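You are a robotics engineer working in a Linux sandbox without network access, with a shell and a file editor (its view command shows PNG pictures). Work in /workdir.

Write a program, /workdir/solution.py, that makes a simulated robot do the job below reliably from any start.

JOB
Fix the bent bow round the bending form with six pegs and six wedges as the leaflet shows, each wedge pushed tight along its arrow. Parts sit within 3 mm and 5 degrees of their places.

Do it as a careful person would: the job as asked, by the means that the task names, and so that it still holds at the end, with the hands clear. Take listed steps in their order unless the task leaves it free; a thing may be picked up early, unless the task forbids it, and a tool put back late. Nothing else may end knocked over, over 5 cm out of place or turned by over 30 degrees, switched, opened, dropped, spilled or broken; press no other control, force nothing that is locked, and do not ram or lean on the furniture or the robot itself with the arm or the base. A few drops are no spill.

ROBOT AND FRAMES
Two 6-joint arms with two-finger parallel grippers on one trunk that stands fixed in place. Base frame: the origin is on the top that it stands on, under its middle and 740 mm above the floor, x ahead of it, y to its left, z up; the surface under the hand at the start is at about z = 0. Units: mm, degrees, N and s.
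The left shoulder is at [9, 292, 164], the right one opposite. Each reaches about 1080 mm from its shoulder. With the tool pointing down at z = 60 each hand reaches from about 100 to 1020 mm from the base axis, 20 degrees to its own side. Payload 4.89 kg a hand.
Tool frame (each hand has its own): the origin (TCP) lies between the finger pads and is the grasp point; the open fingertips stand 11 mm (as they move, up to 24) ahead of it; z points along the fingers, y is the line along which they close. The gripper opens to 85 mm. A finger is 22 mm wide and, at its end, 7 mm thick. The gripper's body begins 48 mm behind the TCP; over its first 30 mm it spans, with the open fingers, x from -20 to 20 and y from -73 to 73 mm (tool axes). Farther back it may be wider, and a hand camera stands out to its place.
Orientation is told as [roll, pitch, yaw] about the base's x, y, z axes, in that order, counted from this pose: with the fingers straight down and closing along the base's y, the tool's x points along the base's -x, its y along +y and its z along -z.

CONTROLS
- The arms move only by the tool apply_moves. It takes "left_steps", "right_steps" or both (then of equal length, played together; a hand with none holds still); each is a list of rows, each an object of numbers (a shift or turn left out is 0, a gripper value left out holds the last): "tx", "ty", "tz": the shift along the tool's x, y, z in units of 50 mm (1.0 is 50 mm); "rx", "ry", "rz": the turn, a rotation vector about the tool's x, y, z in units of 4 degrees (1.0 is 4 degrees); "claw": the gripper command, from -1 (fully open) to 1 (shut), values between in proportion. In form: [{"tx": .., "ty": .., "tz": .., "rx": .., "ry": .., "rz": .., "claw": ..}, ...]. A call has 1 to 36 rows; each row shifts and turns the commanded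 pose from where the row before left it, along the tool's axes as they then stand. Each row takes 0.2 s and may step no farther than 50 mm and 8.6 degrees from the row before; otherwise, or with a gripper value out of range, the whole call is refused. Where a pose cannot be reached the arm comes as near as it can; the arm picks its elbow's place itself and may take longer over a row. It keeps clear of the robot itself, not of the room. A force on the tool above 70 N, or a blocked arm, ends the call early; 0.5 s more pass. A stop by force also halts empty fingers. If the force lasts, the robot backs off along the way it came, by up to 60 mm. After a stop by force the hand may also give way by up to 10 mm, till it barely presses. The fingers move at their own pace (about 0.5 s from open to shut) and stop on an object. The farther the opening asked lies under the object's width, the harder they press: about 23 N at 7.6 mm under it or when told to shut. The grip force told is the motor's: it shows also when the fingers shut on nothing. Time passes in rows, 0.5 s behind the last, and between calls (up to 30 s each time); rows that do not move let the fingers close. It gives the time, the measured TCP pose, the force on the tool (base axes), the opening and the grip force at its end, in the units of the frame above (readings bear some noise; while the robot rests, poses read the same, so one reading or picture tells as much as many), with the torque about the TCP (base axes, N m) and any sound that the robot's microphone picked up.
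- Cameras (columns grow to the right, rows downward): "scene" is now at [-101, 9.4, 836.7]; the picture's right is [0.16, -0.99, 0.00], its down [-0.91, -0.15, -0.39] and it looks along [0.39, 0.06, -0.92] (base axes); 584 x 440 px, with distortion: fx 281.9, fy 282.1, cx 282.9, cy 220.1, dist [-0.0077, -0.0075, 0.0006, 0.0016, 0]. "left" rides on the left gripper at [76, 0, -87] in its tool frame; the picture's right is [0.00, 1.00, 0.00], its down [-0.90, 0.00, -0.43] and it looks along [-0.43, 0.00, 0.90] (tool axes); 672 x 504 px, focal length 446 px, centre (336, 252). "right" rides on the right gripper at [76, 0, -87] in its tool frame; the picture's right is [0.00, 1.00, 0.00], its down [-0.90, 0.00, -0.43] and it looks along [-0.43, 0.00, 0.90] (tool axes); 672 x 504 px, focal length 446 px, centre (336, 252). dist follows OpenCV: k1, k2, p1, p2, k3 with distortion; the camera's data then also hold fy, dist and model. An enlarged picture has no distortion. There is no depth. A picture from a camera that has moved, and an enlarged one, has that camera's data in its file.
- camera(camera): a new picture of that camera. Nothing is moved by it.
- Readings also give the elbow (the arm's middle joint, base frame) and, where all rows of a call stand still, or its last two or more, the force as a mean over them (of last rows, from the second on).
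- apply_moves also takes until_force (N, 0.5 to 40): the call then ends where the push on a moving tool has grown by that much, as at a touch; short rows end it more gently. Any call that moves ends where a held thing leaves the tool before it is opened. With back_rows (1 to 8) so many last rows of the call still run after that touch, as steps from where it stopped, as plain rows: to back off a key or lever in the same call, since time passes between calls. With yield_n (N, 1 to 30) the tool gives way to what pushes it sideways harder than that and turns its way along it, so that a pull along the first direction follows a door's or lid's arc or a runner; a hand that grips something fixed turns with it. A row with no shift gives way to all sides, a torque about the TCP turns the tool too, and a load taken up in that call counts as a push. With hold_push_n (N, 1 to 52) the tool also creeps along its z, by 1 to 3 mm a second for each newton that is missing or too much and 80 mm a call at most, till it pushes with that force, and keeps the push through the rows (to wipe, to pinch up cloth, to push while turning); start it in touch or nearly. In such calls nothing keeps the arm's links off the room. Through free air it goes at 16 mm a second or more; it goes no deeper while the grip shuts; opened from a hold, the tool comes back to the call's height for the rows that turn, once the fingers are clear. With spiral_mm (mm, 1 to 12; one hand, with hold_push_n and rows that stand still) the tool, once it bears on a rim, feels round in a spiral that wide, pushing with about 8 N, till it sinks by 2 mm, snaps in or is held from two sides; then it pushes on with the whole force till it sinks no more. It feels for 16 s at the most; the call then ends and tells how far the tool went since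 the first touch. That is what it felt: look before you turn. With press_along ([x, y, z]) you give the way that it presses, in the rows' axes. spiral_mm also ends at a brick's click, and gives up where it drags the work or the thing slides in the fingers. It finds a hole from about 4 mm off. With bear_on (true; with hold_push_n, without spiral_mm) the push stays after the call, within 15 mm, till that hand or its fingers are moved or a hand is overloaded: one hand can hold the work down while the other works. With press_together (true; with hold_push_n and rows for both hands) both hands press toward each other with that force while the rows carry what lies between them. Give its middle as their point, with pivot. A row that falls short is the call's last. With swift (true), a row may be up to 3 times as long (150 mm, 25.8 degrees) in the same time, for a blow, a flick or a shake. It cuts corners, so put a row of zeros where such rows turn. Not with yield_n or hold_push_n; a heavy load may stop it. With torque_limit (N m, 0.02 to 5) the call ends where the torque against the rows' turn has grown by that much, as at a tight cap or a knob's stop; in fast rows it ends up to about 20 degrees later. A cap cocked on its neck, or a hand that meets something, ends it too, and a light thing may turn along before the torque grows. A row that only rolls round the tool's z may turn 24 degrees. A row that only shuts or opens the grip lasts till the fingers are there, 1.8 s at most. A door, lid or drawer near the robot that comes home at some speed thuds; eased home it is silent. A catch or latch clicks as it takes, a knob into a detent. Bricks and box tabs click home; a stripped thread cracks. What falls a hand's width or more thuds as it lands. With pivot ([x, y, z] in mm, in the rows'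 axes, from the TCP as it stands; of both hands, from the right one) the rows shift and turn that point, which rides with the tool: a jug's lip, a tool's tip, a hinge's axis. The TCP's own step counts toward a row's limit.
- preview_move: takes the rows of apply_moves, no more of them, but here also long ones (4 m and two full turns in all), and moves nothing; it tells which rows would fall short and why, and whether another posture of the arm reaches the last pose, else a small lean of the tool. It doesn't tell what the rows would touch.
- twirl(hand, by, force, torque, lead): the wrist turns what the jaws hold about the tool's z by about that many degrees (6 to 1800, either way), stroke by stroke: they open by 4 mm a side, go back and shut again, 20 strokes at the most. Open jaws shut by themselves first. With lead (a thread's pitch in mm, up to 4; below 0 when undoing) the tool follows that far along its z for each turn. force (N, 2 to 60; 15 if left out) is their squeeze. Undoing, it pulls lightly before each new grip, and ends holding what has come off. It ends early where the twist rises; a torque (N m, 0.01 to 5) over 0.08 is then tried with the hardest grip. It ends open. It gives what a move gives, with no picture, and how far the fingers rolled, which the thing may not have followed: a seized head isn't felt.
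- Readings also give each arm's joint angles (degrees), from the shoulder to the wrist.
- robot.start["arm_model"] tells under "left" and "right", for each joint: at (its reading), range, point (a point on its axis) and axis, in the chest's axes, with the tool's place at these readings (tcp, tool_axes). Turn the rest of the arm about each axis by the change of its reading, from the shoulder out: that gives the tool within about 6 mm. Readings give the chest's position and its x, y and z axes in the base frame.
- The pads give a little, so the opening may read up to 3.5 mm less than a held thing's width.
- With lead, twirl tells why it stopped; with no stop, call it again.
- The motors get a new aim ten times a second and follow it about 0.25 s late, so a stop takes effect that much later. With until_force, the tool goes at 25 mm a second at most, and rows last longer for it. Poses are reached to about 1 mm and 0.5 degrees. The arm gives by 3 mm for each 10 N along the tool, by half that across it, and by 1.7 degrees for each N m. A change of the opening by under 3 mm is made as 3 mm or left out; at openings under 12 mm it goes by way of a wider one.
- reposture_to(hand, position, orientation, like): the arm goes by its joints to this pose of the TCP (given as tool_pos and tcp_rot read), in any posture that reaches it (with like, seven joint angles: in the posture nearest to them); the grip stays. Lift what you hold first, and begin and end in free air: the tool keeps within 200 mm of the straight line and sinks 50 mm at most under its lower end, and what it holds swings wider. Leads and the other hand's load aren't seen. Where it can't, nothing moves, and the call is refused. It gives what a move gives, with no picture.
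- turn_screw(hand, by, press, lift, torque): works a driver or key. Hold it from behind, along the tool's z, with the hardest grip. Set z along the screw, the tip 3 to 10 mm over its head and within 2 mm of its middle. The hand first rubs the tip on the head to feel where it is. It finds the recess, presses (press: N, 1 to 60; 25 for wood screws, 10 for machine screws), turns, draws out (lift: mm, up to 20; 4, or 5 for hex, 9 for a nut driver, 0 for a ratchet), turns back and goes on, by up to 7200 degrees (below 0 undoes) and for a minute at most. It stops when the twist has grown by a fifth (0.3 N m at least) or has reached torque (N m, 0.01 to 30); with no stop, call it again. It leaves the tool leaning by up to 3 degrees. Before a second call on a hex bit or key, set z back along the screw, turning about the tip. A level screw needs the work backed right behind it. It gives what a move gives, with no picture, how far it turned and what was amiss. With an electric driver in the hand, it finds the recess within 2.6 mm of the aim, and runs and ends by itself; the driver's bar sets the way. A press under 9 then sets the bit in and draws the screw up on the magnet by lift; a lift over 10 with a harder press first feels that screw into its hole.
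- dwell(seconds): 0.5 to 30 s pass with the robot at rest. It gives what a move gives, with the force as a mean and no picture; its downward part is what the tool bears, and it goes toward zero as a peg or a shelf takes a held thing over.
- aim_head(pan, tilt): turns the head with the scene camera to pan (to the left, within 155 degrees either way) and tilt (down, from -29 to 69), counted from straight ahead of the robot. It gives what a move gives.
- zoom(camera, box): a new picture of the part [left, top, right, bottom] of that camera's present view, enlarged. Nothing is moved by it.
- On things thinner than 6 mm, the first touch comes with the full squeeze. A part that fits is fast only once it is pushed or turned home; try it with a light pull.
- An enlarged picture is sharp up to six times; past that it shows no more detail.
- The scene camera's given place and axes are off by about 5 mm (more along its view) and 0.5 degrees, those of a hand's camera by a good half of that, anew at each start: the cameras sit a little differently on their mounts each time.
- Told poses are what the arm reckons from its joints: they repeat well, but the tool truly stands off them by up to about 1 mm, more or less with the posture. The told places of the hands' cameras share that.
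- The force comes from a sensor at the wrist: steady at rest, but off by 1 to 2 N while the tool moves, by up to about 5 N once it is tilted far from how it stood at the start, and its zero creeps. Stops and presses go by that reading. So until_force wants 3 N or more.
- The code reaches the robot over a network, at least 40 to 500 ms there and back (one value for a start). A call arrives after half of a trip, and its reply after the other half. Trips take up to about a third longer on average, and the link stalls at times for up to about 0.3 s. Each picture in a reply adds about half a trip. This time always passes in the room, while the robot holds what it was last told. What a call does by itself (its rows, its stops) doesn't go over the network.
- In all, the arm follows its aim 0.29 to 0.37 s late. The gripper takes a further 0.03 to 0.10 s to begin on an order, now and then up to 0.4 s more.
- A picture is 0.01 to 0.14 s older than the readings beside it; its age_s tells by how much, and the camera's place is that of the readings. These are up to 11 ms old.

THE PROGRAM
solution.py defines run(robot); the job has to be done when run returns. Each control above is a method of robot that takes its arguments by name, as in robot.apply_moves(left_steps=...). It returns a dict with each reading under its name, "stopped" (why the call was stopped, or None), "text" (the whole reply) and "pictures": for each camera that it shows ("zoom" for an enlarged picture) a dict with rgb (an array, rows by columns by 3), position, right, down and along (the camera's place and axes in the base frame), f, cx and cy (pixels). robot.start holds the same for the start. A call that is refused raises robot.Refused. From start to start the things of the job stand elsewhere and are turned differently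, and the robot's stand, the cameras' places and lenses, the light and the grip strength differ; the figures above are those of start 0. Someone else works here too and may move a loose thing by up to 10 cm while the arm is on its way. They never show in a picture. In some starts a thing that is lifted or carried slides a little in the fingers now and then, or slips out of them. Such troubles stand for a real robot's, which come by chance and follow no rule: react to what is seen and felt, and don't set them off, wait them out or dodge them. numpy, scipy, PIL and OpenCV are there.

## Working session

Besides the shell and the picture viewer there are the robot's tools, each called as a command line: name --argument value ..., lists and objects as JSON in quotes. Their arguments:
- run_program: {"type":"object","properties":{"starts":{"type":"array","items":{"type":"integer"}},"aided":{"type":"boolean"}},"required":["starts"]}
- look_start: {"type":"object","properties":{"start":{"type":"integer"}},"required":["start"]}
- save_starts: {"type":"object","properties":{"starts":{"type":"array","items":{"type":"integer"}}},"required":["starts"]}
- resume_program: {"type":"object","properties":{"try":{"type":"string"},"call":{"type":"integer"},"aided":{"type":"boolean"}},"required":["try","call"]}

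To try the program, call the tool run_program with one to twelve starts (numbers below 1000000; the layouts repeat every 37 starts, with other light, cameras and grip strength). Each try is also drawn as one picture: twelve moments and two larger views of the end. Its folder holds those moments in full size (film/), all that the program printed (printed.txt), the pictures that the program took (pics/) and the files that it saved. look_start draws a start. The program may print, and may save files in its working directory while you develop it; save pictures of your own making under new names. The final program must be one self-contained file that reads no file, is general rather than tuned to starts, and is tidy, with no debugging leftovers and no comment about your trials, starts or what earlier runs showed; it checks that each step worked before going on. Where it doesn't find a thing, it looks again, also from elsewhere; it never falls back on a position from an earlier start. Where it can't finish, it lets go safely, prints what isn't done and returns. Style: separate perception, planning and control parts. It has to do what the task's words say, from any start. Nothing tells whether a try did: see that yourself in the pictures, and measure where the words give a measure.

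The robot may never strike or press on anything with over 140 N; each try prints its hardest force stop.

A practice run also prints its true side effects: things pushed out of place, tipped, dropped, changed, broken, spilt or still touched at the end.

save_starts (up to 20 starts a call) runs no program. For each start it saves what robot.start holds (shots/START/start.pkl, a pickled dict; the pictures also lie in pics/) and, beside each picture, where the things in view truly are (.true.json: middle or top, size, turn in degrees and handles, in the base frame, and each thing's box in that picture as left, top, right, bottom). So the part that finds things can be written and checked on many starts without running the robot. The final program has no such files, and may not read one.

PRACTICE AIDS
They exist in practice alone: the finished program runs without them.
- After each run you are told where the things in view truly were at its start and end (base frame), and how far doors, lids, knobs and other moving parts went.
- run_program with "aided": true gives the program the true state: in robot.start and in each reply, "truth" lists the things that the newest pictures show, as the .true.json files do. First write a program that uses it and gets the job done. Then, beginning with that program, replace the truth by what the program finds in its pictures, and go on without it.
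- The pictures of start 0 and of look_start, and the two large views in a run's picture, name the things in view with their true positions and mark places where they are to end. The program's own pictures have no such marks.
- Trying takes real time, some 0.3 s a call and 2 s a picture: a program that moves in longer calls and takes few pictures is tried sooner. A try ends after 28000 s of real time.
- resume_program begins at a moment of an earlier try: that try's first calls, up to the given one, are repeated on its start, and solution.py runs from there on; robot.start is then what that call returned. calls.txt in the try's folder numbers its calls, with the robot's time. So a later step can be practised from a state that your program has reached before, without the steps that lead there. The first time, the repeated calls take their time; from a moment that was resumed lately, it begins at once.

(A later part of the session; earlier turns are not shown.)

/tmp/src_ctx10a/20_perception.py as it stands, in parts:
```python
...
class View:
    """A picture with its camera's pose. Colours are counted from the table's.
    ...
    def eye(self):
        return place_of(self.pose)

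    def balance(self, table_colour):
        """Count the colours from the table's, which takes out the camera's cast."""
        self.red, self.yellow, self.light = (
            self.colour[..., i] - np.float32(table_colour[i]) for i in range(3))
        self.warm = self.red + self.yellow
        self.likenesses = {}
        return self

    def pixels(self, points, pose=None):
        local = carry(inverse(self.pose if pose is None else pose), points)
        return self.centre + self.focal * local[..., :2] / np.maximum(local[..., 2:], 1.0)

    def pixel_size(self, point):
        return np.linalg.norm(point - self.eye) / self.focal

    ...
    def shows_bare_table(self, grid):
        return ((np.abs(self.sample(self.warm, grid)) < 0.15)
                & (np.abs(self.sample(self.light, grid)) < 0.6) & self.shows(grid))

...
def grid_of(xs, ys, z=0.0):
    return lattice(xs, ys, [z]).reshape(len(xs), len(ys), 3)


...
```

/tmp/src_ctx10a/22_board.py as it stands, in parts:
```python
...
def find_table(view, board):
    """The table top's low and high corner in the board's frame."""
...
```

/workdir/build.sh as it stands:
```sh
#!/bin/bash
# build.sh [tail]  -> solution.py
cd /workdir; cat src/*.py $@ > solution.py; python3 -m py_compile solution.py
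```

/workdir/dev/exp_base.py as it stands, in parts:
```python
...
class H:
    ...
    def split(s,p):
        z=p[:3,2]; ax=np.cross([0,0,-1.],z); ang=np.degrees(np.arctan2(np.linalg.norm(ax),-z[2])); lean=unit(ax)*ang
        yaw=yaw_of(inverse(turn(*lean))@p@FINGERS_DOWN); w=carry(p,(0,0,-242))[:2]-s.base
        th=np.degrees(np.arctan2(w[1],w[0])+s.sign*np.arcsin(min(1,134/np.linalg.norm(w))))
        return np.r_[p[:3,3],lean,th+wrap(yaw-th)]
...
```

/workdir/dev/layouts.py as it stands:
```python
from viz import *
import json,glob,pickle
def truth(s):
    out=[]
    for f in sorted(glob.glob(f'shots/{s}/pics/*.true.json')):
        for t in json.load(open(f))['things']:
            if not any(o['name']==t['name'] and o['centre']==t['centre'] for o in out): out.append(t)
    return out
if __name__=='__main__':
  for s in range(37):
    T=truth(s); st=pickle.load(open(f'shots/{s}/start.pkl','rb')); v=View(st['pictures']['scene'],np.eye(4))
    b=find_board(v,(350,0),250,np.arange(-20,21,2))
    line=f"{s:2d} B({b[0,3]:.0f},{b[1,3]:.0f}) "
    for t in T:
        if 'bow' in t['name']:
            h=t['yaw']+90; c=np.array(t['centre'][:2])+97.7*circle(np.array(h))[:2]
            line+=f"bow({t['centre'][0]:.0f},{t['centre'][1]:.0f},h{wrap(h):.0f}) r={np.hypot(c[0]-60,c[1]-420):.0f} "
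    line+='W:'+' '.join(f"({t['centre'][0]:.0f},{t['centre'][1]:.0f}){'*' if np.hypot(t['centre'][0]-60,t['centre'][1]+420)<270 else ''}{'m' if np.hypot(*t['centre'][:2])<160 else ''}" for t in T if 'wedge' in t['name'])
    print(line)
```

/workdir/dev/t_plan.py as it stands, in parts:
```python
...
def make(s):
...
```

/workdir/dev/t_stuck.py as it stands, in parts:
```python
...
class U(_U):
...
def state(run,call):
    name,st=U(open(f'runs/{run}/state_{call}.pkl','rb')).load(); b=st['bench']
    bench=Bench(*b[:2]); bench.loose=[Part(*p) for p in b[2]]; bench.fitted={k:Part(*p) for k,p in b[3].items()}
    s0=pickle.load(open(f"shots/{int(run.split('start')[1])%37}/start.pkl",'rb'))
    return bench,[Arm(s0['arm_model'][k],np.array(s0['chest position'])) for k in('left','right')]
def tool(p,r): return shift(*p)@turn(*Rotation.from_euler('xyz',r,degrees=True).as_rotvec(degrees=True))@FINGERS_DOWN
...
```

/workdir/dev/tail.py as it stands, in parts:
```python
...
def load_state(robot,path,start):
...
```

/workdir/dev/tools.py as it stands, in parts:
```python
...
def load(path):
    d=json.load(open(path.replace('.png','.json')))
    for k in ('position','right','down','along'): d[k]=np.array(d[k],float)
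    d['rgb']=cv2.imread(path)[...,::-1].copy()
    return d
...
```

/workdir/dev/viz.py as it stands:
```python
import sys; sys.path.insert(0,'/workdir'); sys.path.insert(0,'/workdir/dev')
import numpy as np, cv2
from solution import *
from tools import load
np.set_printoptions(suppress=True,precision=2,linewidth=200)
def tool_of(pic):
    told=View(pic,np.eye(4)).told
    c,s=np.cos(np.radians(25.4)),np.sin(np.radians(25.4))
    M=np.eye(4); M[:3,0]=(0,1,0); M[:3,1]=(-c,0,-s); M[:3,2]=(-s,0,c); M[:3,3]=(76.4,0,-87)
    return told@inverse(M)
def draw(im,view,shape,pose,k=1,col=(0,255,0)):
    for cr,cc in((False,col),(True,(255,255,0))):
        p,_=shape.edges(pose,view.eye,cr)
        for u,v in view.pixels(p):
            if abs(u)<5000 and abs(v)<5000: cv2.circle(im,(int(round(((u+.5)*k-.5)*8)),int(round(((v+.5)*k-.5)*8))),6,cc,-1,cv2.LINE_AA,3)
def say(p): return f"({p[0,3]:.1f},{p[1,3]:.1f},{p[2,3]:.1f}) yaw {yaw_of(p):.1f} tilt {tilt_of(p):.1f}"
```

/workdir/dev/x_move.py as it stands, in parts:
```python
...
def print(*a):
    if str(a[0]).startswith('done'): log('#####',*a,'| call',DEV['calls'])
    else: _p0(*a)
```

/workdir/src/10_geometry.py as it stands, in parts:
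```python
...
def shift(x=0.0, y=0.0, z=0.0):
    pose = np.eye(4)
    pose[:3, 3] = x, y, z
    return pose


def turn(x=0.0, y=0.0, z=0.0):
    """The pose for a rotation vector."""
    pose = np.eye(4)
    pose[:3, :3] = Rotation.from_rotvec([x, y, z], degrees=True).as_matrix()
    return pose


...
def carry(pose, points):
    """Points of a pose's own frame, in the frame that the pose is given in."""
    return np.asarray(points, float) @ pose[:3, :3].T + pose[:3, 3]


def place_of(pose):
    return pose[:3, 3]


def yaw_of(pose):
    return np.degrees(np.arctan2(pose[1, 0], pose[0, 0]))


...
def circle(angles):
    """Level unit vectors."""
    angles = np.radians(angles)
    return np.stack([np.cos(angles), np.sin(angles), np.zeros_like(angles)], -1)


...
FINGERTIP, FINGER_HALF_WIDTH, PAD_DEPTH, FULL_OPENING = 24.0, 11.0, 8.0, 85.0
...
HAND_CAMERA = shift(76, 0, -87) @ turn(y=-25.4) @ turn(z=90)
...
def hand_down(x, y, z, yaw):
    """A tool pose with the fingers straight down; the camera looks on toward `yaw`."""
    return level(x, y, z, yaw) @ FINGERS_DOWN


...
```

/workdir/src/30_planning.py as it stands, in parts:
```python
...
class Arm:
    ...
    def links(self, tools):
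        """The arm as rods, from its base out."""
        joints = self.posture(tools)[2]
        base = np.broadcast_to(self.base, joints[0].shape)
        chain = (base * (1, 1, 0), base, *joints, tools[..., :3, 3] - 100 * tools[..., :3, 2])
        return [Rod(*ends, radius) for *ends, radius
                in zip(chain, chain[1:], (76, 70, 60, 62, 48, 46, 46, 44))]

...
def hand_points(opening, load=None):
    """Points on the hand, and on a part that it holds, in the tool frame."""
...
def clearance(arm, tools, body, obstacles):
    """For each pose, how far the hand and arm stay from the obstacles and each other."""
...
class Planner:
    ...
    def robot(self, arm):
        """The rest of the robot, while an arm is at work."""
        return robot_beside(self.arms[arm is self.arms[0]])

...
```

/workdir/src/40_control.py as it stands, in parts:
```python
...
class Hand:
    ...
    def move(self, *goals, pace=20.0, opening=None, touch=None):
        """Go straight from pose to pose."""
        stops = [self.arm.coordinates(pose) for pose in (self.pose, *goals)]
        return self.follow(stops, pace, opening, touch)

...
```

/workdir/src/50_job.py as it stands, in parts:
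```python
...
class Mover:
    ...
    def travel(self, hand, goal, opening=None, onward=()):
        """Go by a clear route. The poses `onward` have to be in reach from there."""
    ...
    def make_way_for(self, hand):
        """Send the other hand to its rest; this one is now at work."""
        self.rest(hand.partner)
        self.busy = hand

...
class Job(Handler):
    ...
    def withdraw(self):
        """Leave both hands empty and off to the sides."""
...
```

resume_program --try "047_start7" --call 337 --aided true

```text
start 7: the program ran to its end; ended at 1189 s after 166 calls; force stops 0; side effects: pressed on wall front with the arm or base; picture: runs/050_start7/film.png
truly, at the start (base frame, mm): bent oak bow middle [314.0, 415.0, 10.0], turned -120.0 degrees; walnut peg middle [374.0, -215.0, 40.0], turned -72.0 degrees; cherry wedge middle [162.0, -195.0, 11.0], turned 102.0 degrees; walnut peg middle [389.0, -263.0, 40.0], turned -72.0 degrees; cherry wedge middle [315.0, -405.0, 11.0], turned -77.0 degrees; walnut peg middle [404.0, -311.0, 40.0], turned -72.0 degrees; cherry wedge middle [457.0, -406.0, 11.0], turned 30.0 degrees; walnut peg middle [421.0, -200.0, 40.0], turned -72.0 degrees; cherry wedge middle [144.0, -26.0, 11.0], turned -128.0 degrees; walnut peg middle [437.0, -248.0, 40.0], turned -72.0 degrees; cherry wedge middle [299.0, -219.0, 11.0], turned -2.0 degrees; walnut peg middle [452.0, -296.0, 40.0], turned -72.0 degrees; cherry wedge middle [583.0, -240.0, 11.0], turned -19.0 degrees; leaflet middle [643.0, 43.0, 133.0], turned -87.0 degrees; peg block middle [413.0, -256.0, 13.0], turned -72.0 degrees
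truly, at the end (base frame, mm): bent oak bow middle [361.0, 45.0, 40.0], turned -90.0 degrees; walnut peg middle [614.0, -362.0, 8.0], turned -150.0 degrees; cherry wedge middle [162.0, -195.0, 11.0], turned 102.0 degrees; walnut peg middle [294.0, 178.0, 39.0], turned -60.0 degrees; cherry wedge middle [315.0, -405.0, 11.0], turned -77.0 degrees; walnut peg middle [394.0, 171.0, 39.0], turned -59.0 degrees; cherry wedge middle [457.0, -406.0, 11.0], turned 30.0 degrees; walnut peg middle [476.0, 94.0, 39.0], turned -60.0 degrees; cherry wedge middle [144.0, -26.0, 11.0], turned -128.0 degrees; walnut peg middle [294.0, -88.0, 39.0], turned -42.0 degrees; cherry wedge middle [299.0, -219.0, 11.0], turned -2.0 degrees; walnut peg middle [476.0, -4.0, 39.0], turned -59.0 degrees; cherry wedge middle [583.0, -240.0, 11.0], turned -19.0 degrees
set the right shoulder peg: the right hand fell short
set the right shoulder peg: the right hand stopped in row 13 (right hand): the arm was blocked (hand on something outside); the commanded pose is now the measured one
set the right shoulder peg: the right hand stopped in row 13 (right hand): the arm was blocked (hand on something outside); the commanded pose is now the measured one
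set the right shoulder peg: the right hand stopped in row 3 (right hand): the arm was blocked (hand on something outside); the commanded pose is now the measured one
set the right shoulder peg: the right hand stopped in row 2 (right hand): the arm was blocked (hand on something outside); the commanded pose is now the measured one
set the right shoulder peg: the right hand stopped in row 2 (right hand): the arm was blocked (hand on something outside); the commanded pose is now the measured one
set the right shoulder peg: the right hand stopped in row 2 (right hand): the arm was blocked (hand on something outside); the commanded pose is now the measured one
set the right shoulder peg: the right hand stopped in row 2 (right hand): the arm was blocked (hand on something outside); the commanded pose is now the measured one
```

```bash
cd /workdir && grep -n -E "MOVE|#####" runs/050_start7/log.txt | cut -c1-200 | head -24; n=$(grep -n -m1 "arm was blocked" runs/050_start7/log.txt | cut -d: -f1); sed -n "$((n-14)),$((n+3))p" runs/050_start7/log.txt | cut -c1-200; grep -m1 "table" runs/047_start7/log.txt
```

```text
5:  MOVE PEG_LYING (361.5,-156.1,0.0) yaw 35.9 tilt 0.0 take (361.5,-156.1,21.0) yaw -67.6 tilt 0.0 target (613.3,-363.4,8.0) yaw 30.0 tilt 90.0 parked True w 68
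40:  MOVE PEG_LYING (361.6,-156.7,0.0) yaw 36.7 tilt 0.0 take (361.6,-156.7,21.0) yaw 113.2 tilt 0.0 target (613.3,-363.4,8.0) yaw -30.0 tilt 90.0 parked True w 68
182:  MOVE PEG_LYING (361.6,-157.0,0.0) yaw 36.7 tilt 0.0 take (361.6,-157.0,21.0) yaw -66.8 tilt 0.0 target (52.4,-165.9,8.0) yaw 120.0 tilt 90.0 parked True w 68
217:  MOVE PEG_LYING (360.6,-155.8,0.0) yaw 36.2 tilt 0.0 take (360.6,-155.8,40.0) yaw -113.8 tilt 0.0 target (350.2,-161.8,8.0) yaw -22.8 tilt 90.0 parked True w 0
255:  MOVE PEG_LYING (353.6,-161.1,0.0) yaw 36.6 tilt 0.0 take (353.6,-161.1,21.0) yaw 113.1 tilt 0.0 target (52.4,-165.9,8.0) yaw 120.0 tilt 90.0 parked True w 68
269:##### set the right shoulder peg: the right hand fell short | call 443 real 470
280:  MOVE PEG_LYING (354.6,-161.6,0.0) yaw 36.7 tilt 0.0 take (354.6,-161.6,21.0) yaw -66.8 tilt 0.0 target (613.3,-363.4,8.0) yaw 120.0 tilt 90.0 parked True w 68
296:  MOVE PEG_LYING (613.3,-363.4,0.0) yaw 120.0 tilt 0.0 take (606.6,-351.9,26.7) yaw 120.0 tilt 45.0 target (613.3,-363.4,34.0) yaw 120.0 tilt 0.0 parked True w 16
304:##### set the right shoulder peg: the right hand stopped in row 13 (right hand): the arm was blocked (hand on something outside); the commanded pose is now the measured one | call 474 real 511
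314:##### set the right shoulder peg: the right hand stopped in row 13 (right hand): the arm was blocked (hand on something outside); the commanded pose is now the measured one | call 484 real 523
317:##### set the right shoulder peg: the right hand stopped in row 3 (right hand): the arm was blocked (hand on something outside); the commanded pose is now the measured one | call 487 real 528
320:##### set the right shoulder peg: the right hand stopped in row 2 (right hand): the arm was blocked (hand on something outside); the commanded pose is now the measured one | call 490 real 532
323:##### set the right shoulder peg: the right hand stopped in row 2 (right hand): the arm was blocked (hand on something outside); the commanded pose is now the measured one | call 493 real 537
326:##### set the right shoulder peg: the right hand stopped in row 2 (right hand): the arm was blocked (hand on something outside); the commanded pose is now the measured one | call 496 real 542
329:##### set the right shoulder peg: the right hand stopped in row 2 (right hand): the arm was blocked (hand on something outside); the commanded pose is now the measured one | call 499 real 546
  load peg moved [ 0.25 -0.05  0.08] [-0.01 -0.    0.  ] 0.86 (614.0,-363.7,92.4) yaw -121.8 tilt 89.9 [([613.0, -363.0, 93.0], -150.0, 90)]
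 462 t1099.1 r _trace<follow<move rows 6 [612.9, -362.0, 48.1] [0.0, -0.3, 16.6] F [0.3, -0.5, 0.2] T [0.06, 0.05, 0.03] w 69.1 
 463 t1100.4 r _trace<follow<move rows 2 [613.2, -362.9, 47.1] [-0.4, 0.3, 16.6] F [0.6, 0.2, 0.1] T [-0.03, 0.07, 0.01] w 69.1 
 464 t1102.9 r _trace<follow<move rows 9 [613.1, -363.2, 21.3] [-0.4, 0.3, 16.6] F [-0.6, -0.1, 1.4] T [0.01, -0.08, 0.04] w 69.1 STOP stopped in row 9 (right hand): the force on the tool changed by a
 465 t1104.4 r set_opening<release<park rows 2 [613.1, -363.3, 21.2] [-0.4, 0.3, 16.6] F [-0.3, -0.3, 0.2] T [0.04, -0.06, 0.03] w 80.8 
 466 t1107.0 r _trace<follow<move rows 9 [612.6, -362.0, 106.3] [-0.4, 0.3, 16.6] F [0.4, 0.2, -0.6] T [-0.03, 0.03, 0.03] w 80.8 
 468 t1114.8 r _trace<follow<travel rows 20 [587.5, -318.3, 95.7] [0.0, 45.0, 119.8] F [0.9, -0.6, 0.6] T [0.11, 0.05, -0.04] w 36.0 
  MOVE PEG_LYING (613.3,-363.4,0.0) yaw 120.0 tilt 0.0 take (606.6,-351.9,26.7) yaw 120.0 tilt 45.0 target (613.3,-363.4,34.0) yaw 120.0 tilt 0.0 parked True w 16
 469 camera confirm<fetch<set_peg {'camera': 'right'}
   refit peg (614.7,-362.6,0.0) yaw 119.9 tilt 0.0 0.83 [([615.0, -362.0, 8.0], -150.0, 90)]
   identify peg [ 613. -363.    0.] ('PEG_LYING', '(614.7,-362.6,0.0) yaw 119.9 tilt 0.0') 0.83
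 470 t1119.9 r _trace<follow<move rows 18 [607.9, -352.1, 27.0] [0.0, 44.9, 120.2] F [-0.2, -0.3, 1.2] T [0.11, -0.03, 0.06] w 36.0 
 471 t1121.3 r set_opening<pick<fetch rows 2 [607.9, -352.1, 26.9] [0.0, 44.9, 120.3] F [-0.3, -0.3, 0.9] T [0.1, -0.05, 0.08] w 16.0 
 472 t1123.9 r _trace<follow<move rows 9 [588.2, -317.9, 96.1] [0.0, 44.9, 120.3] F [0.2, -0.7, 0.3] T [0.11, -0.01, 0.04] w 16.0 
 474 t1127.5 r _trace<follow<travel rows 13 [634.0, -401.9, 116.8] [-0.6, -36.2, 120.2] F [-0.1, -0.1, -0.1] T [0.0, 0.05, 0.02] w 16.0 STOP stopped in row 13 (right hand): the arm was blocked (hand o
##### set the right shoulder peg: the right hand stopped in row 13 (right hand): the arm was blocked (hand on something outside); the commanded pose is now the measured one | call 474 real 511
 475 t1128.7 r _trace<follow<move rows 2 [633.7, -401.9, 118.9] [-0.6, -36.1, 120.2] F [0.0, 0.0, -1.2] T [0.1, 0.11, 0.01] w 16.0  hardest press of base, trunk or arm so far=75 N stops so far=1
 477 t1132.2 r _trace<follow<travel rows 12 [588.1, -318.9, 96.4] [0.0, 44.8, 120.4] F [0.7, -1.0, 1.2] T [0.21, 0.05, 0.03] w 16.0  the right wrist leant on something, up to 15 N= hardest press of ba
  table (array([-420, -610]), array([410, 610]))
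```

View /workdir/runs/050_start7/film.png

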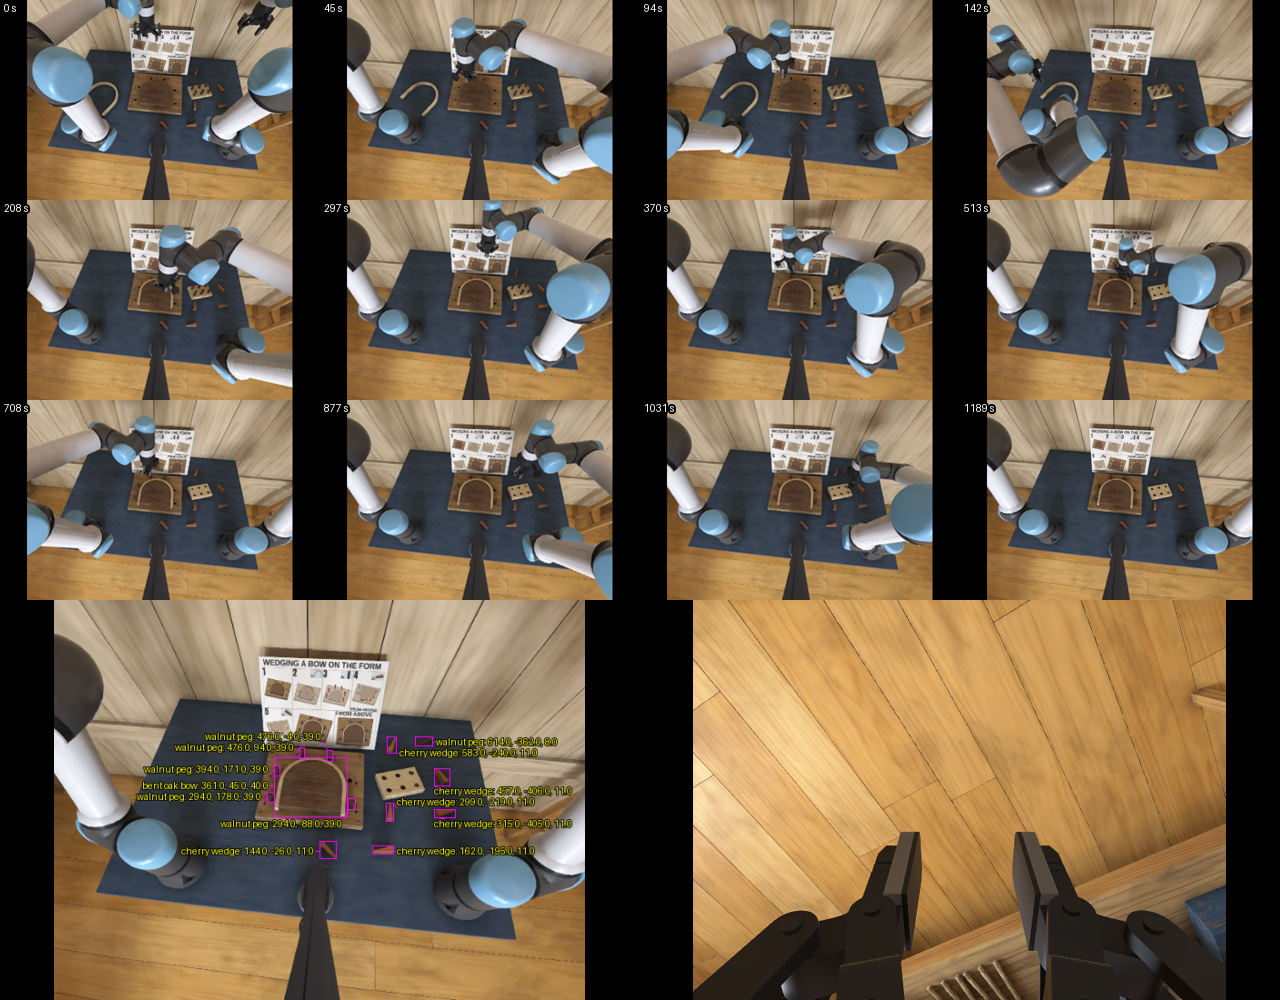

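```bash
cd /workdir && ./build.sh && cat > /tmp/w.py <<'E'
import sys; sys.path.insert(0,'/workdir/dev')
from t_stuck import *
bench,A=state('047_start7',337); arm=A[1]
print(bench.board[:2,3],yaw_of(bench.board),bench.table)
for t in (tool([634.0, -401.9, 116.8],[-0.6, -36.2, 120.2]),):
    for r in arm.links(t): print(r.start.round(),r.end.round(),r.radius)
    print(clearance(arm,t[None],hand_points(16),[bench.wall]), carry(t,hand_points(16))[:,0].max())
E
python /tmp/w.py; grep -h "  table (" runs/04[3-8]*/log.txt | sort | uniq -c; grep -n -A22 "def find_table" src/22_board.py; sed -n "$(grep -n -m2 'arm was blocked' runs/050_start7/log.txt | tail -1 | cut -d: -f1),+22p" runs/050_start7/log.txt | grep -v "#####" | cut -c1-130,200-330 | head -20
```

```text
[351.42  45.41] 0.2594966747222221 (array([-420, -610]), array([410, 610]))
[  60. -420.    0.] [  60. -420.  164.] 76
[  60. -420.  164.] [ 110. -292.  164.] 70
[ 110. -292.  164.] [ 298. -365.  538.] 60
[ 298. -365.  538.] [ 248. -493.  538.] 62
[ 248. -493.  538.] [ 574. -620.  361.] 48
[ 574. -620.  361.] [ 623. -495.  361.] 46
[ 623. -495.  361.] [ 704. -527.  312.] 46
[ 704. -527.  312.] [ 663. -453.  197.] 44
[34.31] 734.0155860087393
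      1   table (array([-400, -590]), array([390, 600]))
      5   table (array([-400, -600]), array([390, 600]))
      3   table (array([-400, -600]), array([390, 610]))
      1   table (array([-400, -600]), array([400, 610]))
      1   table (array([-400, -610]), array([390, 600]))
      1   table (array([-400, -610]), array([400, 600]))
      5   table (array([-400, -610]), array([400, 610]))
      1   table (array([-410, -600]), array([390, 610]))
      1   table (array([-410, -600]), array([400, 600]))
      2   table (array([-410, -600]), array([400, 610]))
      4   table (array([-410, -610]), array([390, 610]))
      2   table (array([-410, -610]), array([400, 610]))
      1   table (array([-410, -610]), array([400, 620]))
      1   table (array([-410, -620]), array([400, 610]))
      1   table (array([-420, -600]), array([400, 620]))
      1   table (array([-420, -610]), array([400, 610]))
      4   table (array([-420, -610]), array([410, 610]))
      2   table (array([-420, -610]), array([410, 620]))
      1   table (array([-420, -620]), array([410, 610]))
107:def find_table(view, board):
108-    """The table top's low and high corner in the board's frame."""
109-    xs, ys = np.arange(-800, 900, 10), np.arange(-1100, 1100, 10)
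110-    bare = view.shows_bare_table(carry(board, grid_of(xs, ys)))
111-    bare = ndimage.binary_opening(bare, np.ones((5, 5)))
112-    xs, ys = xs[bare.sum(1) >= 20], ys[bare.sum(0) >= 20]
113-    if not len(xs) or not len(ys):
114-        raise Trouble("the table top was not found")
115-    return np.array([xs[0], ys[0]]) - 10, np.array([xs[-1], ys[-1]]) + 10
116-
117-
 475 t1128.7 r _trace<follow<move rows 2 [633.7, -401.9, 118.9] [-0.6, -36.1, 120.2] F [0.0, 0.0, -1.2] T [0.1, 0.11, 0.01] w 16.0
 477 t1132.2 r _trace<follow<travel rows 12 [588.1, -318.9, 96.4] [0.0, 44.8, 120.4] F [0.7, -1.0, 1.2] T [0.21, 0.05, 0.03] w 16.ase, trunk or arm so far=75 N stops so far=1
 478 camera park<let_go<recover {'camera': 'right'}
  load peg moved [0.43 0.57 0.08] [-0.03  0.03  0.  ] 0.73 (594.6,-330.0,77.7) yaw 139.3 tilt 89.9 [([594.0, -329.0, 77.0], -150.0
 479 t1134.9 r _trace<follow<move rows 6 [607.9, -351.4, 52.7] [0.0, 44.8, 120.4] F [0.0, 0.6, 0.9] T [0.0, 0.0, 0.03] w 16.0  har
 480 t1137.7 r _trace<follow<move rows 10 [608.1, -351.2, 26.6] [0.0, 44.8, 120.4] F [-0.4, -0.3, 1.7] T [0.07, -0.09, 0.1] w 16.0y as much as was asked; the commanded pose now lies on the row's li hardest press of base, trunk or arm so far=75 N stops so far=1
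 481 t1139.1 r set_opening<release<park rows 2 [608.1, -351.2, 26.6] [0.0, 44.8, 120.4] F [-0.4, -0.4, 0.7] T [0.1, -0.06, 0.08] w
 482 t1141.7 r _trace<follow<move rows 9 [588.6, -318.0, 95.7] [0.0, 44.8, 120.4] F [1.2, -1.4, -0.3] T [0.12, 0.03, -0.03] w 35.6
 484 t1148.5 r _trace<follow<travel rows 13 [622.0, -396.6, 98.3] [-0.4, -35.8, 120.1] F [0.4, -0.1, -0.7] T [0.07, 0.12, 0.03] w n something outside); the commanded pose is now the measured one the right wrist leant on something, up to 104 N= hardest press of 
 485 t1149.9 r _trace<follow<move rows 3 [621.7, -396.6, 119.5] [-0.3, -35.9, 120.1] F [-0.7, -0.7, -0.5] T [0.14, -0.01, -0.07] w
 487 t1155.0 r _trace<follow<travel rows 3 [613.4, -395.9, 115.1] [-0.2, -39.7, 120.4] F [-0.4, -0.4, -0.1] T [0.07, 0.02, -0.02] on something outside); the commanded pose is now the measured one the right wrist leant on something, up to 272 N= hardest press of
 488 t1156.3 r _trace<follow<move rows 2 [613.4, -396.1, 118.2] [-0.2, -39.7, 120.4] F [-0.6, 0.0, -0.6] T [0.08, 0.04, -0.04] w 3
 490 t1160.8 r _trace<follow<travel rows 2 [610.0, -397.9, 112.9] [-0.5, -41.8, 120.7] F [0.4, -0.1, -0.7] T [0.07, 0.16, 0.04] w  something outside); the commanded pose is now the measured one the right wrist leant on something, up to 134 N= hardest press of b
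 491 t1162.0 r _trace<follow<move rows 2 [609.9, -397.9, 117.9] [-0.4, -41.8, 120.7] F [0.2, -0.4, -0.6] T [0.08, 0.12, 0.01] w 35
 493 t1167.1 r _trace<follow<travel rows 2 [608.1, -400.5, 110.9] [-0.7, -42.8, 120.7] F [-0.3, 0.0, 0.0] T [0.02, 0.05, -0.02] w  something outside); the commanded pose is now the measured one the right wrist leant on something, up to 180 N= hardest press of b
 494 t1168.4 r _trace<follow<move rows 2 [608.0, -400.4, 117.8] [-0.6, -42.8, 120.7] F [-0.4, 0.3, -1.0] T [0.08, 0.05, -0.02] w 3
 496 t1173.0 r _trace<follow<travel rows 2 [607.6, -402.1, 111.1] [-0.7, -43.2, 120.8] F [0.1, -0.1, -0.3] T [0.05, 0.09, 0.03] w  something outside); the commanded pose is now the measured one the right wrist leant on something, up to 182 N= hardest press of b
```

```bash
cd /workdir && cat > /tmp/w.py <<'E'
import sys; sys.path.insert(0,'/workdir/dev')
from t_plan import *
bench,A,v=make(7)
st=pickle.load(open('shots/7/start.pkl','rb')); im=st['pictures']['scene']['rgb'][...,::-1].copy()
import glob
im=cv2.imread(sorted(glob.glob('runs/047_start7/pics/*zoom*.png'))[0]); import json
print(sorted(glob.glob('runs/047_start7/pics/*'))[:8], im.shape)
j=json.load(open(sorted(glob.glob('runs/047_start7/pics/*zoom*.json'))[0])); print(j)
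p=dict(j,rgb=im[...,::-1]); v=View(p,np.eye(4)); s=1.6
im=cv2.resize(im,None,fx=s,fy=s,interpolation=cv2.INTER_CUBIC)
for z,c in((-740,(0,0,255)),(0,(0,255,0))):
  for x in (750,800):
    for y in range(-1500,1500,60):
        u=(v.pixels(np.array([x,y,z],float))+.5)*s
        cv2.circle(im,(int(u[0]),int(u[1])),1,c if x==750 else (255,0,0),-1)
cv2.imwrite('/tmp/wall.png',im[:int(im.shape[0]*.62)])
from layouts import truth
print(sorted((round(t['centre'][0]-make(s)[0].board[0,3]),s,t['name'][-5:]) for s in range(37) for t in truth(s) if t['centre'][0]>590 and 'leaf' not in t['name'])[-12:])
E
python /tmp/w.py 2>&1 | cut -c1-600
```

```text
['runs/047_start7/pics/000_left.json', 'runs/047_start7/pics/000_left.png', 'runs/047_start7/pics/000_right.json', 'runs/047_start7/pics/000_right.png', 'runs/047_start7/pics/000_scene.json', 'runs/047_start7/pics/000_scene.png', 'runs/047_start7/pics/008_zoom.json', 'runs/047_start7/pics/008_zoom.png'] (443, 584, 3)
{'position': [-96.1, 6.9, 840.6], 'right': [0.1073, -0.9942, 0.0], 'down': [-0.8884, -0.0959, -0.449], 'along': [0.4464, 0.0482, -0.8935], 'f': 289.5, 'cx': 284.5, 'cy': 222.4, 'age_s': 0.031}
[(231, 12, 'wedge'), (282, 22, 'wedge'), (320, 3, 'wedge'), (323, 8, 'wedge'), (333, 19, 'wedge')]
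```

View /tmp/wall.png

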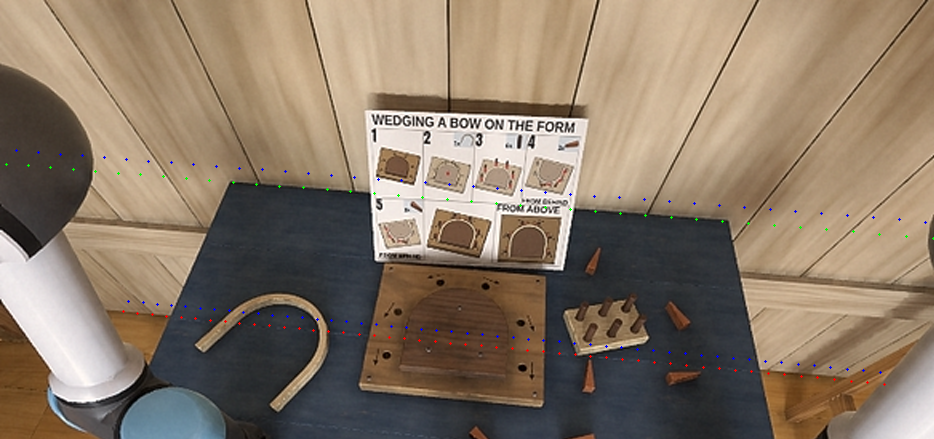

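```bash
cd /workdir && cat > /tmp/r.py <<'E'

def main(robot):
    job,name=load_state(robot,'/workdir/runs/047_start7/state_64.pkl',7)
    hand=job.hands[1]; job.make_way_for(hand)
    for y,z in ((-450,420),(-450,330),(-450,290),(-450,250),(-450,200),(-520,290),(-300,290)):
        t=shift(690,y,z)@turn(y=-60)@hand_down(0,0,0,0)
        job.travel(hand,t,opening=0)
        hit=hand.move(shift(x=110)@t,pace=4,touch=4)
        print(y,z,hit,carry(hand.pose,[(s,0,FINGERTIP) for s in(-11,11)])[:,0].max().round(1),hand.force)
        hand.move(t)
    job.withdraw()
E
./build.sh dev/tail.py /tmp/r.py
```

```text
(no output)
```

resume_program --try "047_start7" --call 64

```text
start 7: the program ran to its end; ended at 139 s after 4 calls; force stops 1, the hardest at 70 N; side effects: none; picture: runs/051_start7/film.png
truly, at the start (base frame, mm): bent oak bow middle [314.0, 415.0, 10.0], turned -120.0 degrees; walnut peg middle [374.0, -215.0, 40.0], turned -72.0 degrees; cherry wedge middle [162.0, -195.0, 11.0], turned 102.0 degrees; walnut peg middle [389.0, -263.0, 40.0], turned -72.0 degrees; cherry wedge middle [315.0, -405.0, 11.0], turned -77.0 degrees; walnut peg middle [404.0, -311.0, 40.0], turned -72.0 degrees; cherry wedge middle [457.0, -406.0, 11.0], turned 30.0 degrees; walnut peg middle [421.0, -200.0, 40.0], turned -72.0 degrees; cherry wedge middle [144.0, -26.0, 11.0], turned -128.0 degrees; walnut peg middle [437.0, -248.0, 40.0], turned -72.0 degrees; cherry wedge middle [299.0, -219.0, 11.0], turned -2.0 degrees; walnut peg middle [452.0, -296.0, 40.0], turned -72.0 degrees; cherry wedge middle [583.0, -240.0, 11.0], turned -19.0 degrees; leaflet middle [643.0, 43.0, 133.0], turned -87.0 degrees; peg block middle [413.0, -256.0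, 13.0], turned -72.0 degrees
truly, at the end (base frame, mm): bent oak bow middle [314.0, 415.0, 10.0], turned -120.0 degrees; walnut peg middle [374.0, -215.0, 40.0], turned -72.0 degrees; cherry wedge middle [162.0, -195.0, 11.0], turned 102.0 degrees; walnut peg middle [389.0, -263.0, 40.0], turned -72.0 degrees; cherry wedge middle [315.0, -405.0, 11.0], turned -77.0 degrees; walnut peg middle [404.0, -311.0, 40.0], turned -72.0 degrees; cherry wedge middle [457.0, -406.0, 11.0], turned 30.0 degrees; walnut peg middle [421.0, -200.0, 40.0], turned -72.0 degrees; cherry wedge middle [144.0, -26.0, 11.0], turned -128.0 degrees; walnut peg middle [437.0, -248.0, 40.0], turned -72.0 degrees; cherry wedge middle [299.0, -219.0, 11.0], turned -2.0 degrees; walnut peg middle [452.0, -296.0, 40.0], turned -72.0 degrees; cherry wedge middle [583.0, -240.0, 11.0], turned -19.0 degrees
CRASH Trouble('the right hand stopped in row 11 (right hand): the force on the tool passed its limit at 70 N (the readings are from after the stop); the commanded pose is now the measured one')
```

```bash
cd /workdir && head -5 runs/051_start7/log.txt | cut -c1-250
```

```text
 66 t133.9 r _trace<follow<travel rows 36 [592.1, -446.3, 360.6] [-0.4, -60.0, 0.1] F [-1.4, -1.5, -0.2] T [0.05, -0.22, 0.21] w 0.0 
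 67 t135.7 r _trace<follow<travel rows 5 [689.6, -450.4, 420.0] [-0.3, -60.1, 0.5] F [-1.2, -1.5, -0.7] T [0.06, -0.26, 0.19] w 0.0 
 68 t138.5 r _trace<follow<move rows 29 [723.8, -450.2, 420.8] [-0.3, -60.0, 0.5] F [-3.2, -1.7, -0.1] T [0.11, -0.14, 0.21] w 0.0 STOP stopped in row 11 (right hand): the force on the tool passed its limit at 70 N (the readings are from after the st
Traceback (most recent call last):
  File "solution.py", line 2390, in run
```

```bash
cd /workdir && tail -1 runs/050_start7/calls.txt; cat > solution.py <<'E'
def run(robot):
    s=robot.start
    print(s['right_tool_pos'],s['right_tcp_rot'],s['right_joint angles'],s['right_elbow'])
    r=robot.zoom(camera='scene',box=[330,0,584,250])
E
```

```text
503 1188.9 s apply_moves
```

resume_program --try "050_start7" --call 490

```text
start 7: the program ran to its end; ended at 1161 s after 1 calls; force stops 0; side effects: pressed on wall front with the arm or base; picture: runs/052_start7/film.png
truly, at the start (base frame, mm): bent oak bow middle [314.0, 415.0, 10.0], turned -120.0 degrees; walnut peg middle [374.0, -215.0, 40.0], turned -72.0 degrees; cherry wedge middle [162.0, -195.0, 11.0], turned 102.0 degrees; walnut peg middle [389.0, -263.0, 40.0], turned -72.0 degrees; cherry wedge middle [315.0, -405.0, 11.0], turned -77.0 degrees; walnut peg middle [404.0, -311.0, 40.0], turned -72.0 degrees; cherry wedge middle [457.0, -406.0, 11.0], turned 30.0 degrees; walnut peg middle [421.0, -200.0, 40.0], turned -72.0 degrees; cherry wedge middle [144.0, -26.0, 11.0], turned -128.0 degrees; walnut peg middle [437.0, -248.0, 40.0], turned -72.0 degrees; cherry wedge middle [299.0, -219.0, 11.0], turned -2.0 degrees; walnut peg middle [452.0, -296.0, 40.0], turned -72.0 degrees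; cherry wedge middle [583.0, -240.0, 11.0], turned -19.0 degrees; leaflet middle [643.0, 43.0, 133.0], turned -87.0 degrees; peg block middle [413.0, -256.0, 13.0], turned -72.0 degrees
truly, at the end (base frame, mm): bent oak bow middle [361.0, 45.0, 40.0], turned -90.0 degrees; walnut peg middle [614.0, -362.0, 8.0], turned -150.0 degrees; cherry wedge middle [162.0, -195.0, 11.0], turned 102.0 degrees; walnut peg middle [294.0, 178.0, 39.0], turned -60.0 degrees; cherry wedge middle [315.0, -405.0, 11.0], turned -77.0 degrees; walnut peg middle [394.0, 171.0, 39.0], turned -59.0 degrees; cherry wedge middle [457.0, -406.0, 11.0], turned 30.0 degrees; walnut peg middle [476.0, 94.0, 39.0], turned -60.0 degrees; cherry wedge middle [144.0, -26.0, 11.0], turned -128.0 degrees; walnut peg middle [294.0, -88.0, 39.0], turned -42.0 degrees; cherry wedge middle [299.0, -219.0, 11.0], turned -2.0 degrees; walnut peg middle [476.0, -4.0, 39.0], turned -59.0 degrees; cherry wedge middle [583.0, -240.0, 11.0], turned -19.0 degrees; peg block middle [412.0, -257.0, 13.0], turned -72.0 degrees; leaflet middle [643.0, 43.0, 133.0], turned -87.0 degrees
[609.9, -398.1, 112.8] [-0.5, -41.8, 120.7] [-22.6, 28.3, 0.0, 90.3, 83.1, 66.1, -150.9] [247.9, -491.0, 538.0]
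```

```bash
cd /workdir && ./build.sh; ls runs/052_start7/pics | tail -3; cat > /tmp/w.py <<'E'
import sys; sys.path.insert(0,'/workdir/dev')
from t_stuck import *
import glob,json
bench,A=state('047_start7',337); arm=A[1]
t=tool([609.9, -398.1, 112.8],[-0.5, -41.8, 120.7])
for r in arm.links(t): print(r.start.round(),r.end.round(),r.radius)
print(carry(t,hand_points(36))[:,0].max(), carry(t,place_of(HAND_CAMERA)), t.round(2))
f=sorted(glob.glob('runs/052_start7/pics/*zoom.png'))[-1]; im=cv2.imread(f); v=View(dict(json.load(open(f[:-3]+'json')),rgb=im[...,::-1].copy()),np.eye(4))
for r in arm.links(t)[3:]:
    for s in (0,.5,1):
        p=r.start+s*(r.end-r.start); u=v.pixels(p); cv2.circle(im,(int(u[0]),int(u[1])),int(r.radius/v.pixel_size(p)),(0,255,0),1)
cv2.imwrite('/tmp/wall.png',im)
E
python /tmp/w.py
```

```text
548_zoom.json
548_zoom.png
[  60. -420.    0.] [  60. -420.  164.] 76
[  60. -420.  164.] [ 113. -293.  164.] 70
[ 113. -293.  164.] [ 299. -370.  539.] 60
[ 299. -370.  539.] [ 246. -498.  539.] 62
[ 246. -498.  539.] [ 564. -630.  351.] 48
[ 564. -630.  351.] [ 615. -507.  351.] 46
[ 615. -507.  351.] [ 690. -538.  293.] 46
[ 690. -538.  293.] [ 643. -456.  187.] 44
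712.7166315088178 [ 667.78 -497.06  127.  ] [[   0.38   -0.86   -0.33  609.9 ]
 [  -0.64   -0.51    0.58 -398.1 ]
 [  -0.67   -0.01   -0.75  112.8 ]
 [   0.      0.      0.      1.  ]]
```

View /tmp/wall.png

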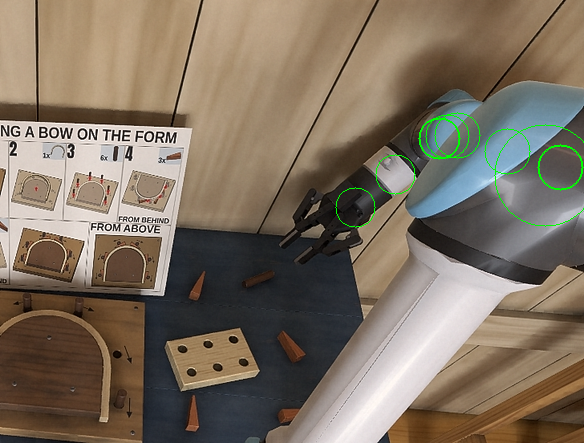

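```bash
cd /workdir; sed -n 28,106p src/20_perception.py; grep -n "zoom" runs/045_start482/log.txt | sed -n 1,40p | cut -c1-110 | sed -n '1,3p;10,16p'; ls runs/045_start482/pics | grep zoom.png | head -20 | tr '\n' ' '
```

```text
                                 logs[..., 1]])
        self.balance(np.zeros(3))

    @property
    def eye(self):
        return place_of(self.pose)

    def balance(self, table_colour):
        """Count the colours from the table's, which takes out the camera's cast."""
        self.red, self.yellow, self.light = (
            self.colour[..., i] - np.float32(table_colour[i]) for i in range(3))
        self.warm = self.red + self.yellow
        self.likenesses = {}
        return self

    def pixels(self, points, pose=None):
        local = carry(inverse(self.pose if pose is None else pose), points)
        return self.centre + self.focal * local[..., :2] / np.maximum(local[..., 2:], 1.0)

    def pixel_size(self, point):
        return np.linalg.norm(point - self.eye) / self.focal

    def sample(self, image, points):
        """The image's values at a grid (rows x columns x 3) of points."""
        pixels = self.pixels(points).astype(np.float32)
        return cv2.remap(image, pixels[..., 0], pixels[..., 1], cv2.INTER_LINEAR,
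                         borderMode=cv2.BORDER_REPLICATE)

    def shows(self, points, others=()):
        """Which points lie in the picture, behind neither the robot nor `others`."""
        pixels = self.pixels(points)
        shown = ((pixels > 3) & (pixels < self.size - 4)).all(-1)
        nearer = points + 5 * unit(self.eye - points)  # a finger may touch them
        for solids, ends, grown in ((self.robot, nearer, 1.0), (others, points, -0.7)):
            for solid in solids:
                shown[shown] = ~solid.blocks(self.eye, ends[shown], grown)
        return shown

    def shows_bare_table(self, grid):
        return ((np.abs(self.sample(self.warm, grid)) < 0.15)
                & (np.abs(self.sample(self.light, grid)) < 0.6) & self.shows(grid))

    def likeness(self, shape):
        """How much each pixel looks like the material of a shape, from 0 to 1."""
        if shape not in self.likenesses:
            if shape is WEDGE:
                image = ramp(self.red, 0.44, 0.56) * ramp(self.yellow - self.red, 0.18, 0.05)
            elif shape is PEG:
                ruddy = cv2.GaussianBlur(2 * self.red - self.yellow, (0, 0), 1.0)
                image = (ramp(self.red, 0.2, 0.35) * ramp(self.light, 0.35, 0.0)
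                         * (1 + ramp(ruddy, 0.43, 0.49)) / 2)  # the form is walnut too, but duller
            elif shape is LEAFLET:
                image = ramp(self.light, 0.45, 0.8) * ramp(self.warm, 0.62, 0.48)
            else:
                image = (ramp(self.warm, 0.35, 0.6) * ramp(self.red, 0.44, 0.36)
                         * ramp(self.light, -0.1, 0.4))
            self.likenesses[shape] = image
        return self.likenesses[shape]


def ramp(values, low, high):
    """0 at `low` and beyond, 1 at `high` and beyond."""
    return np.clip((values - low) / (high - low), 0, 1).astype(np.float32)


def grid_of(xs, ys, z=0.0):
    return lattice(xs, ys, [z]).reshape(len(xs), len(ys), 3)


def table_colour(views):
    """The colour of the blue table top: the median of the bluest dull pixels."""
    spots = grid_of(np.arange(0, 700, 12), np.arange(-600, 600, 12))
    colours = np.vstack([view.sample(view.colour, spots)[view.shows(spots)] for view in views])
    warmth = colours[:, 0] + colours[:, 1]
    dull = colours[:, 2] <= max(np.log(130), np.percentile(colours[:, 2], 10))
    bluest = np.percentile(warmth[dull], 8)
    return np.median(colours[dull & (warmth < bluest + 0.12)], axis=0)


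5: 7 zoom find_bench<get_ready<attempt {'camera': 'scene', 'box': [0, 0, 583, 439]}
11: 8 zoom survey<get_ready<attempt {'camera': 'scene', 'box': [0, 0, 583, 439]}
14: 9 zoom survey<get_ready<attempt {'camera': 'scene', 'box': [278, 131, 451, 271]}
54: 16 zoom survey<get_ready<attempt {'camera': 'scene', 'box': [90, 112, 247, 221]}
84: 55 zoom get_ready<attempt<g {'camera': 'scene', 'box': [213, 163, 337, 270]}
86: 56 zoom get_ready<attempt<g {'camera': 'scene', 'box': [0, 0, 583, 439]}
91: 57 zoom survey<get_ready<attempt {'camera': 'scene', 'box': [0, 0, 583, 439]}
94: 58 zoom survey<get_ready<attempt {'camera': 'scene', 'box': [277, 130, 450, 269]}
107: 59 zoom survey<get_ready<attempt {'camera': 'scene', 'box': [66, 142, 259, 289]}
111: 60 zoom survey<get_ready<attempt {'camera': 'scene', 'box': [328, 205, 510, 373]}
009_zoom.png 010_zoom.png 011_zoom.png 012_zoom.png 013_zoom.png 015_zoom.png 016_zoom.png 017_zoom.png 018_zoom.png 020_zoom.png 070_zoom.png 071_zoom.png 072_zoom.png 074_zoom.png 075_zoom.png 076_zoom.png 077_zoom.png 078_zoom.png 080_zoom.png 081_zoom.png 
```

```bash
cd /workdir && cat > dev/t_edge.py <<'E'
from t_stuck import *
from t_stuck import U
import json
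out=[]
for run in sorted(glob.glob('runs/04[3578]_*')):
    sts=sorted(glob.glob(run+'/state_*.pkl'),key=lambda f:int(f.split('_')[-1][:-4]))
    name,st=U(open(sts[0],'rb')).load(); mount,colour=st['head']; board=st['bench'][0]
    fs=[f for f in sorted(glob.glob(run+'/pics/*zoom.json')) if json.load(open(f))['f']<330]
    f=fs[2]; v=View(dict(json.load(open(f)),rgb=cv2.imread(f[:-4]+'png')[...,::-1].copy()),mount).balance(colour)
    xs,ys=np.arange(330,470,1.),np.r_[np.arange(-540,-260,10),np.arange(260,540,10)]
    bare=v.shows_bare_table(carry(board,grid_of(xs,ys))).mean(1)
    t=find_table(v,board)
    out.append((st['bench'][1][1][0],t[1][0],xs[bare>0.5*bare[:30].mean()].max(),round(yaw_of(board),1)))
print([tuple(map(float,o)) for o in out])
E
python dev/t_edge.py
```

```text
[(390.0, 390.0, 386.0, 0.2), (400.0, 390.0, 387.0, -0.1), (400.0, 390.0, 389.0, 0.0), (400.0, 390.0, 387.0, 0.3), (400.0, 390.0, 386.0, 0.1), (390.0, 390.0, 383.0, -0.0), (390.0, 390.0, 387.0, 0.2), (400.0, 390.0, 386.0, -0.1), (390.0, 390.0, 388.0, 0.3), (390.0, 390.0, 384.0, -0.2), (400.0, 390.0, 388.0, 0.1), (400.0, 390.0, 388.0, 0.2), (390.0, 390.0, 387.0, 0.1), (400.0, 390.0, 387.0, 0.6), (400.0, 390.0, 387.0, 0.6), (400.0, 390.0, 389.0, 0.3), (410.0, 400.0, 390.0, -0.1), (400.0, 390.0, 385.0, -0.1), (390.0, 390.0, 386.0, 0.4), (390.0, 390.0, 386.0, -0.3), (410.0, 390.0, 389.0, 0.2), (410.0, 390.0, 387.0, 0.3), (410.0, 390.0, 386.0, 0.2), (390.0, 390.0, 386.0, 0.3), (390.0, 390.0, 384.0, 0.4), (410.0, 390.0, 387.0, 0.3), (400.0, 390.0, 386.0, -0.1), (390.0, 390.0, 387.0, 0.2), (400.0, 390.0, 388.0, -0.1), (400.0, 390.0, 387.0, 0.2), (410.0, 390.0, 385.0, 0.3), (390.0, 390.0, 387.0, 0.2), (400.0, 390.0, 387.0, -0.4), (390.0, 390.0, 385.0, 0.1), (390.0, 390.0, 387.0, 0.0), (400.0, 390.0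, 387.0, 0.1), (390.0, 390.0, 385.0, -0.6), (410.0, 390.0, 388.0, 0.1)]
```

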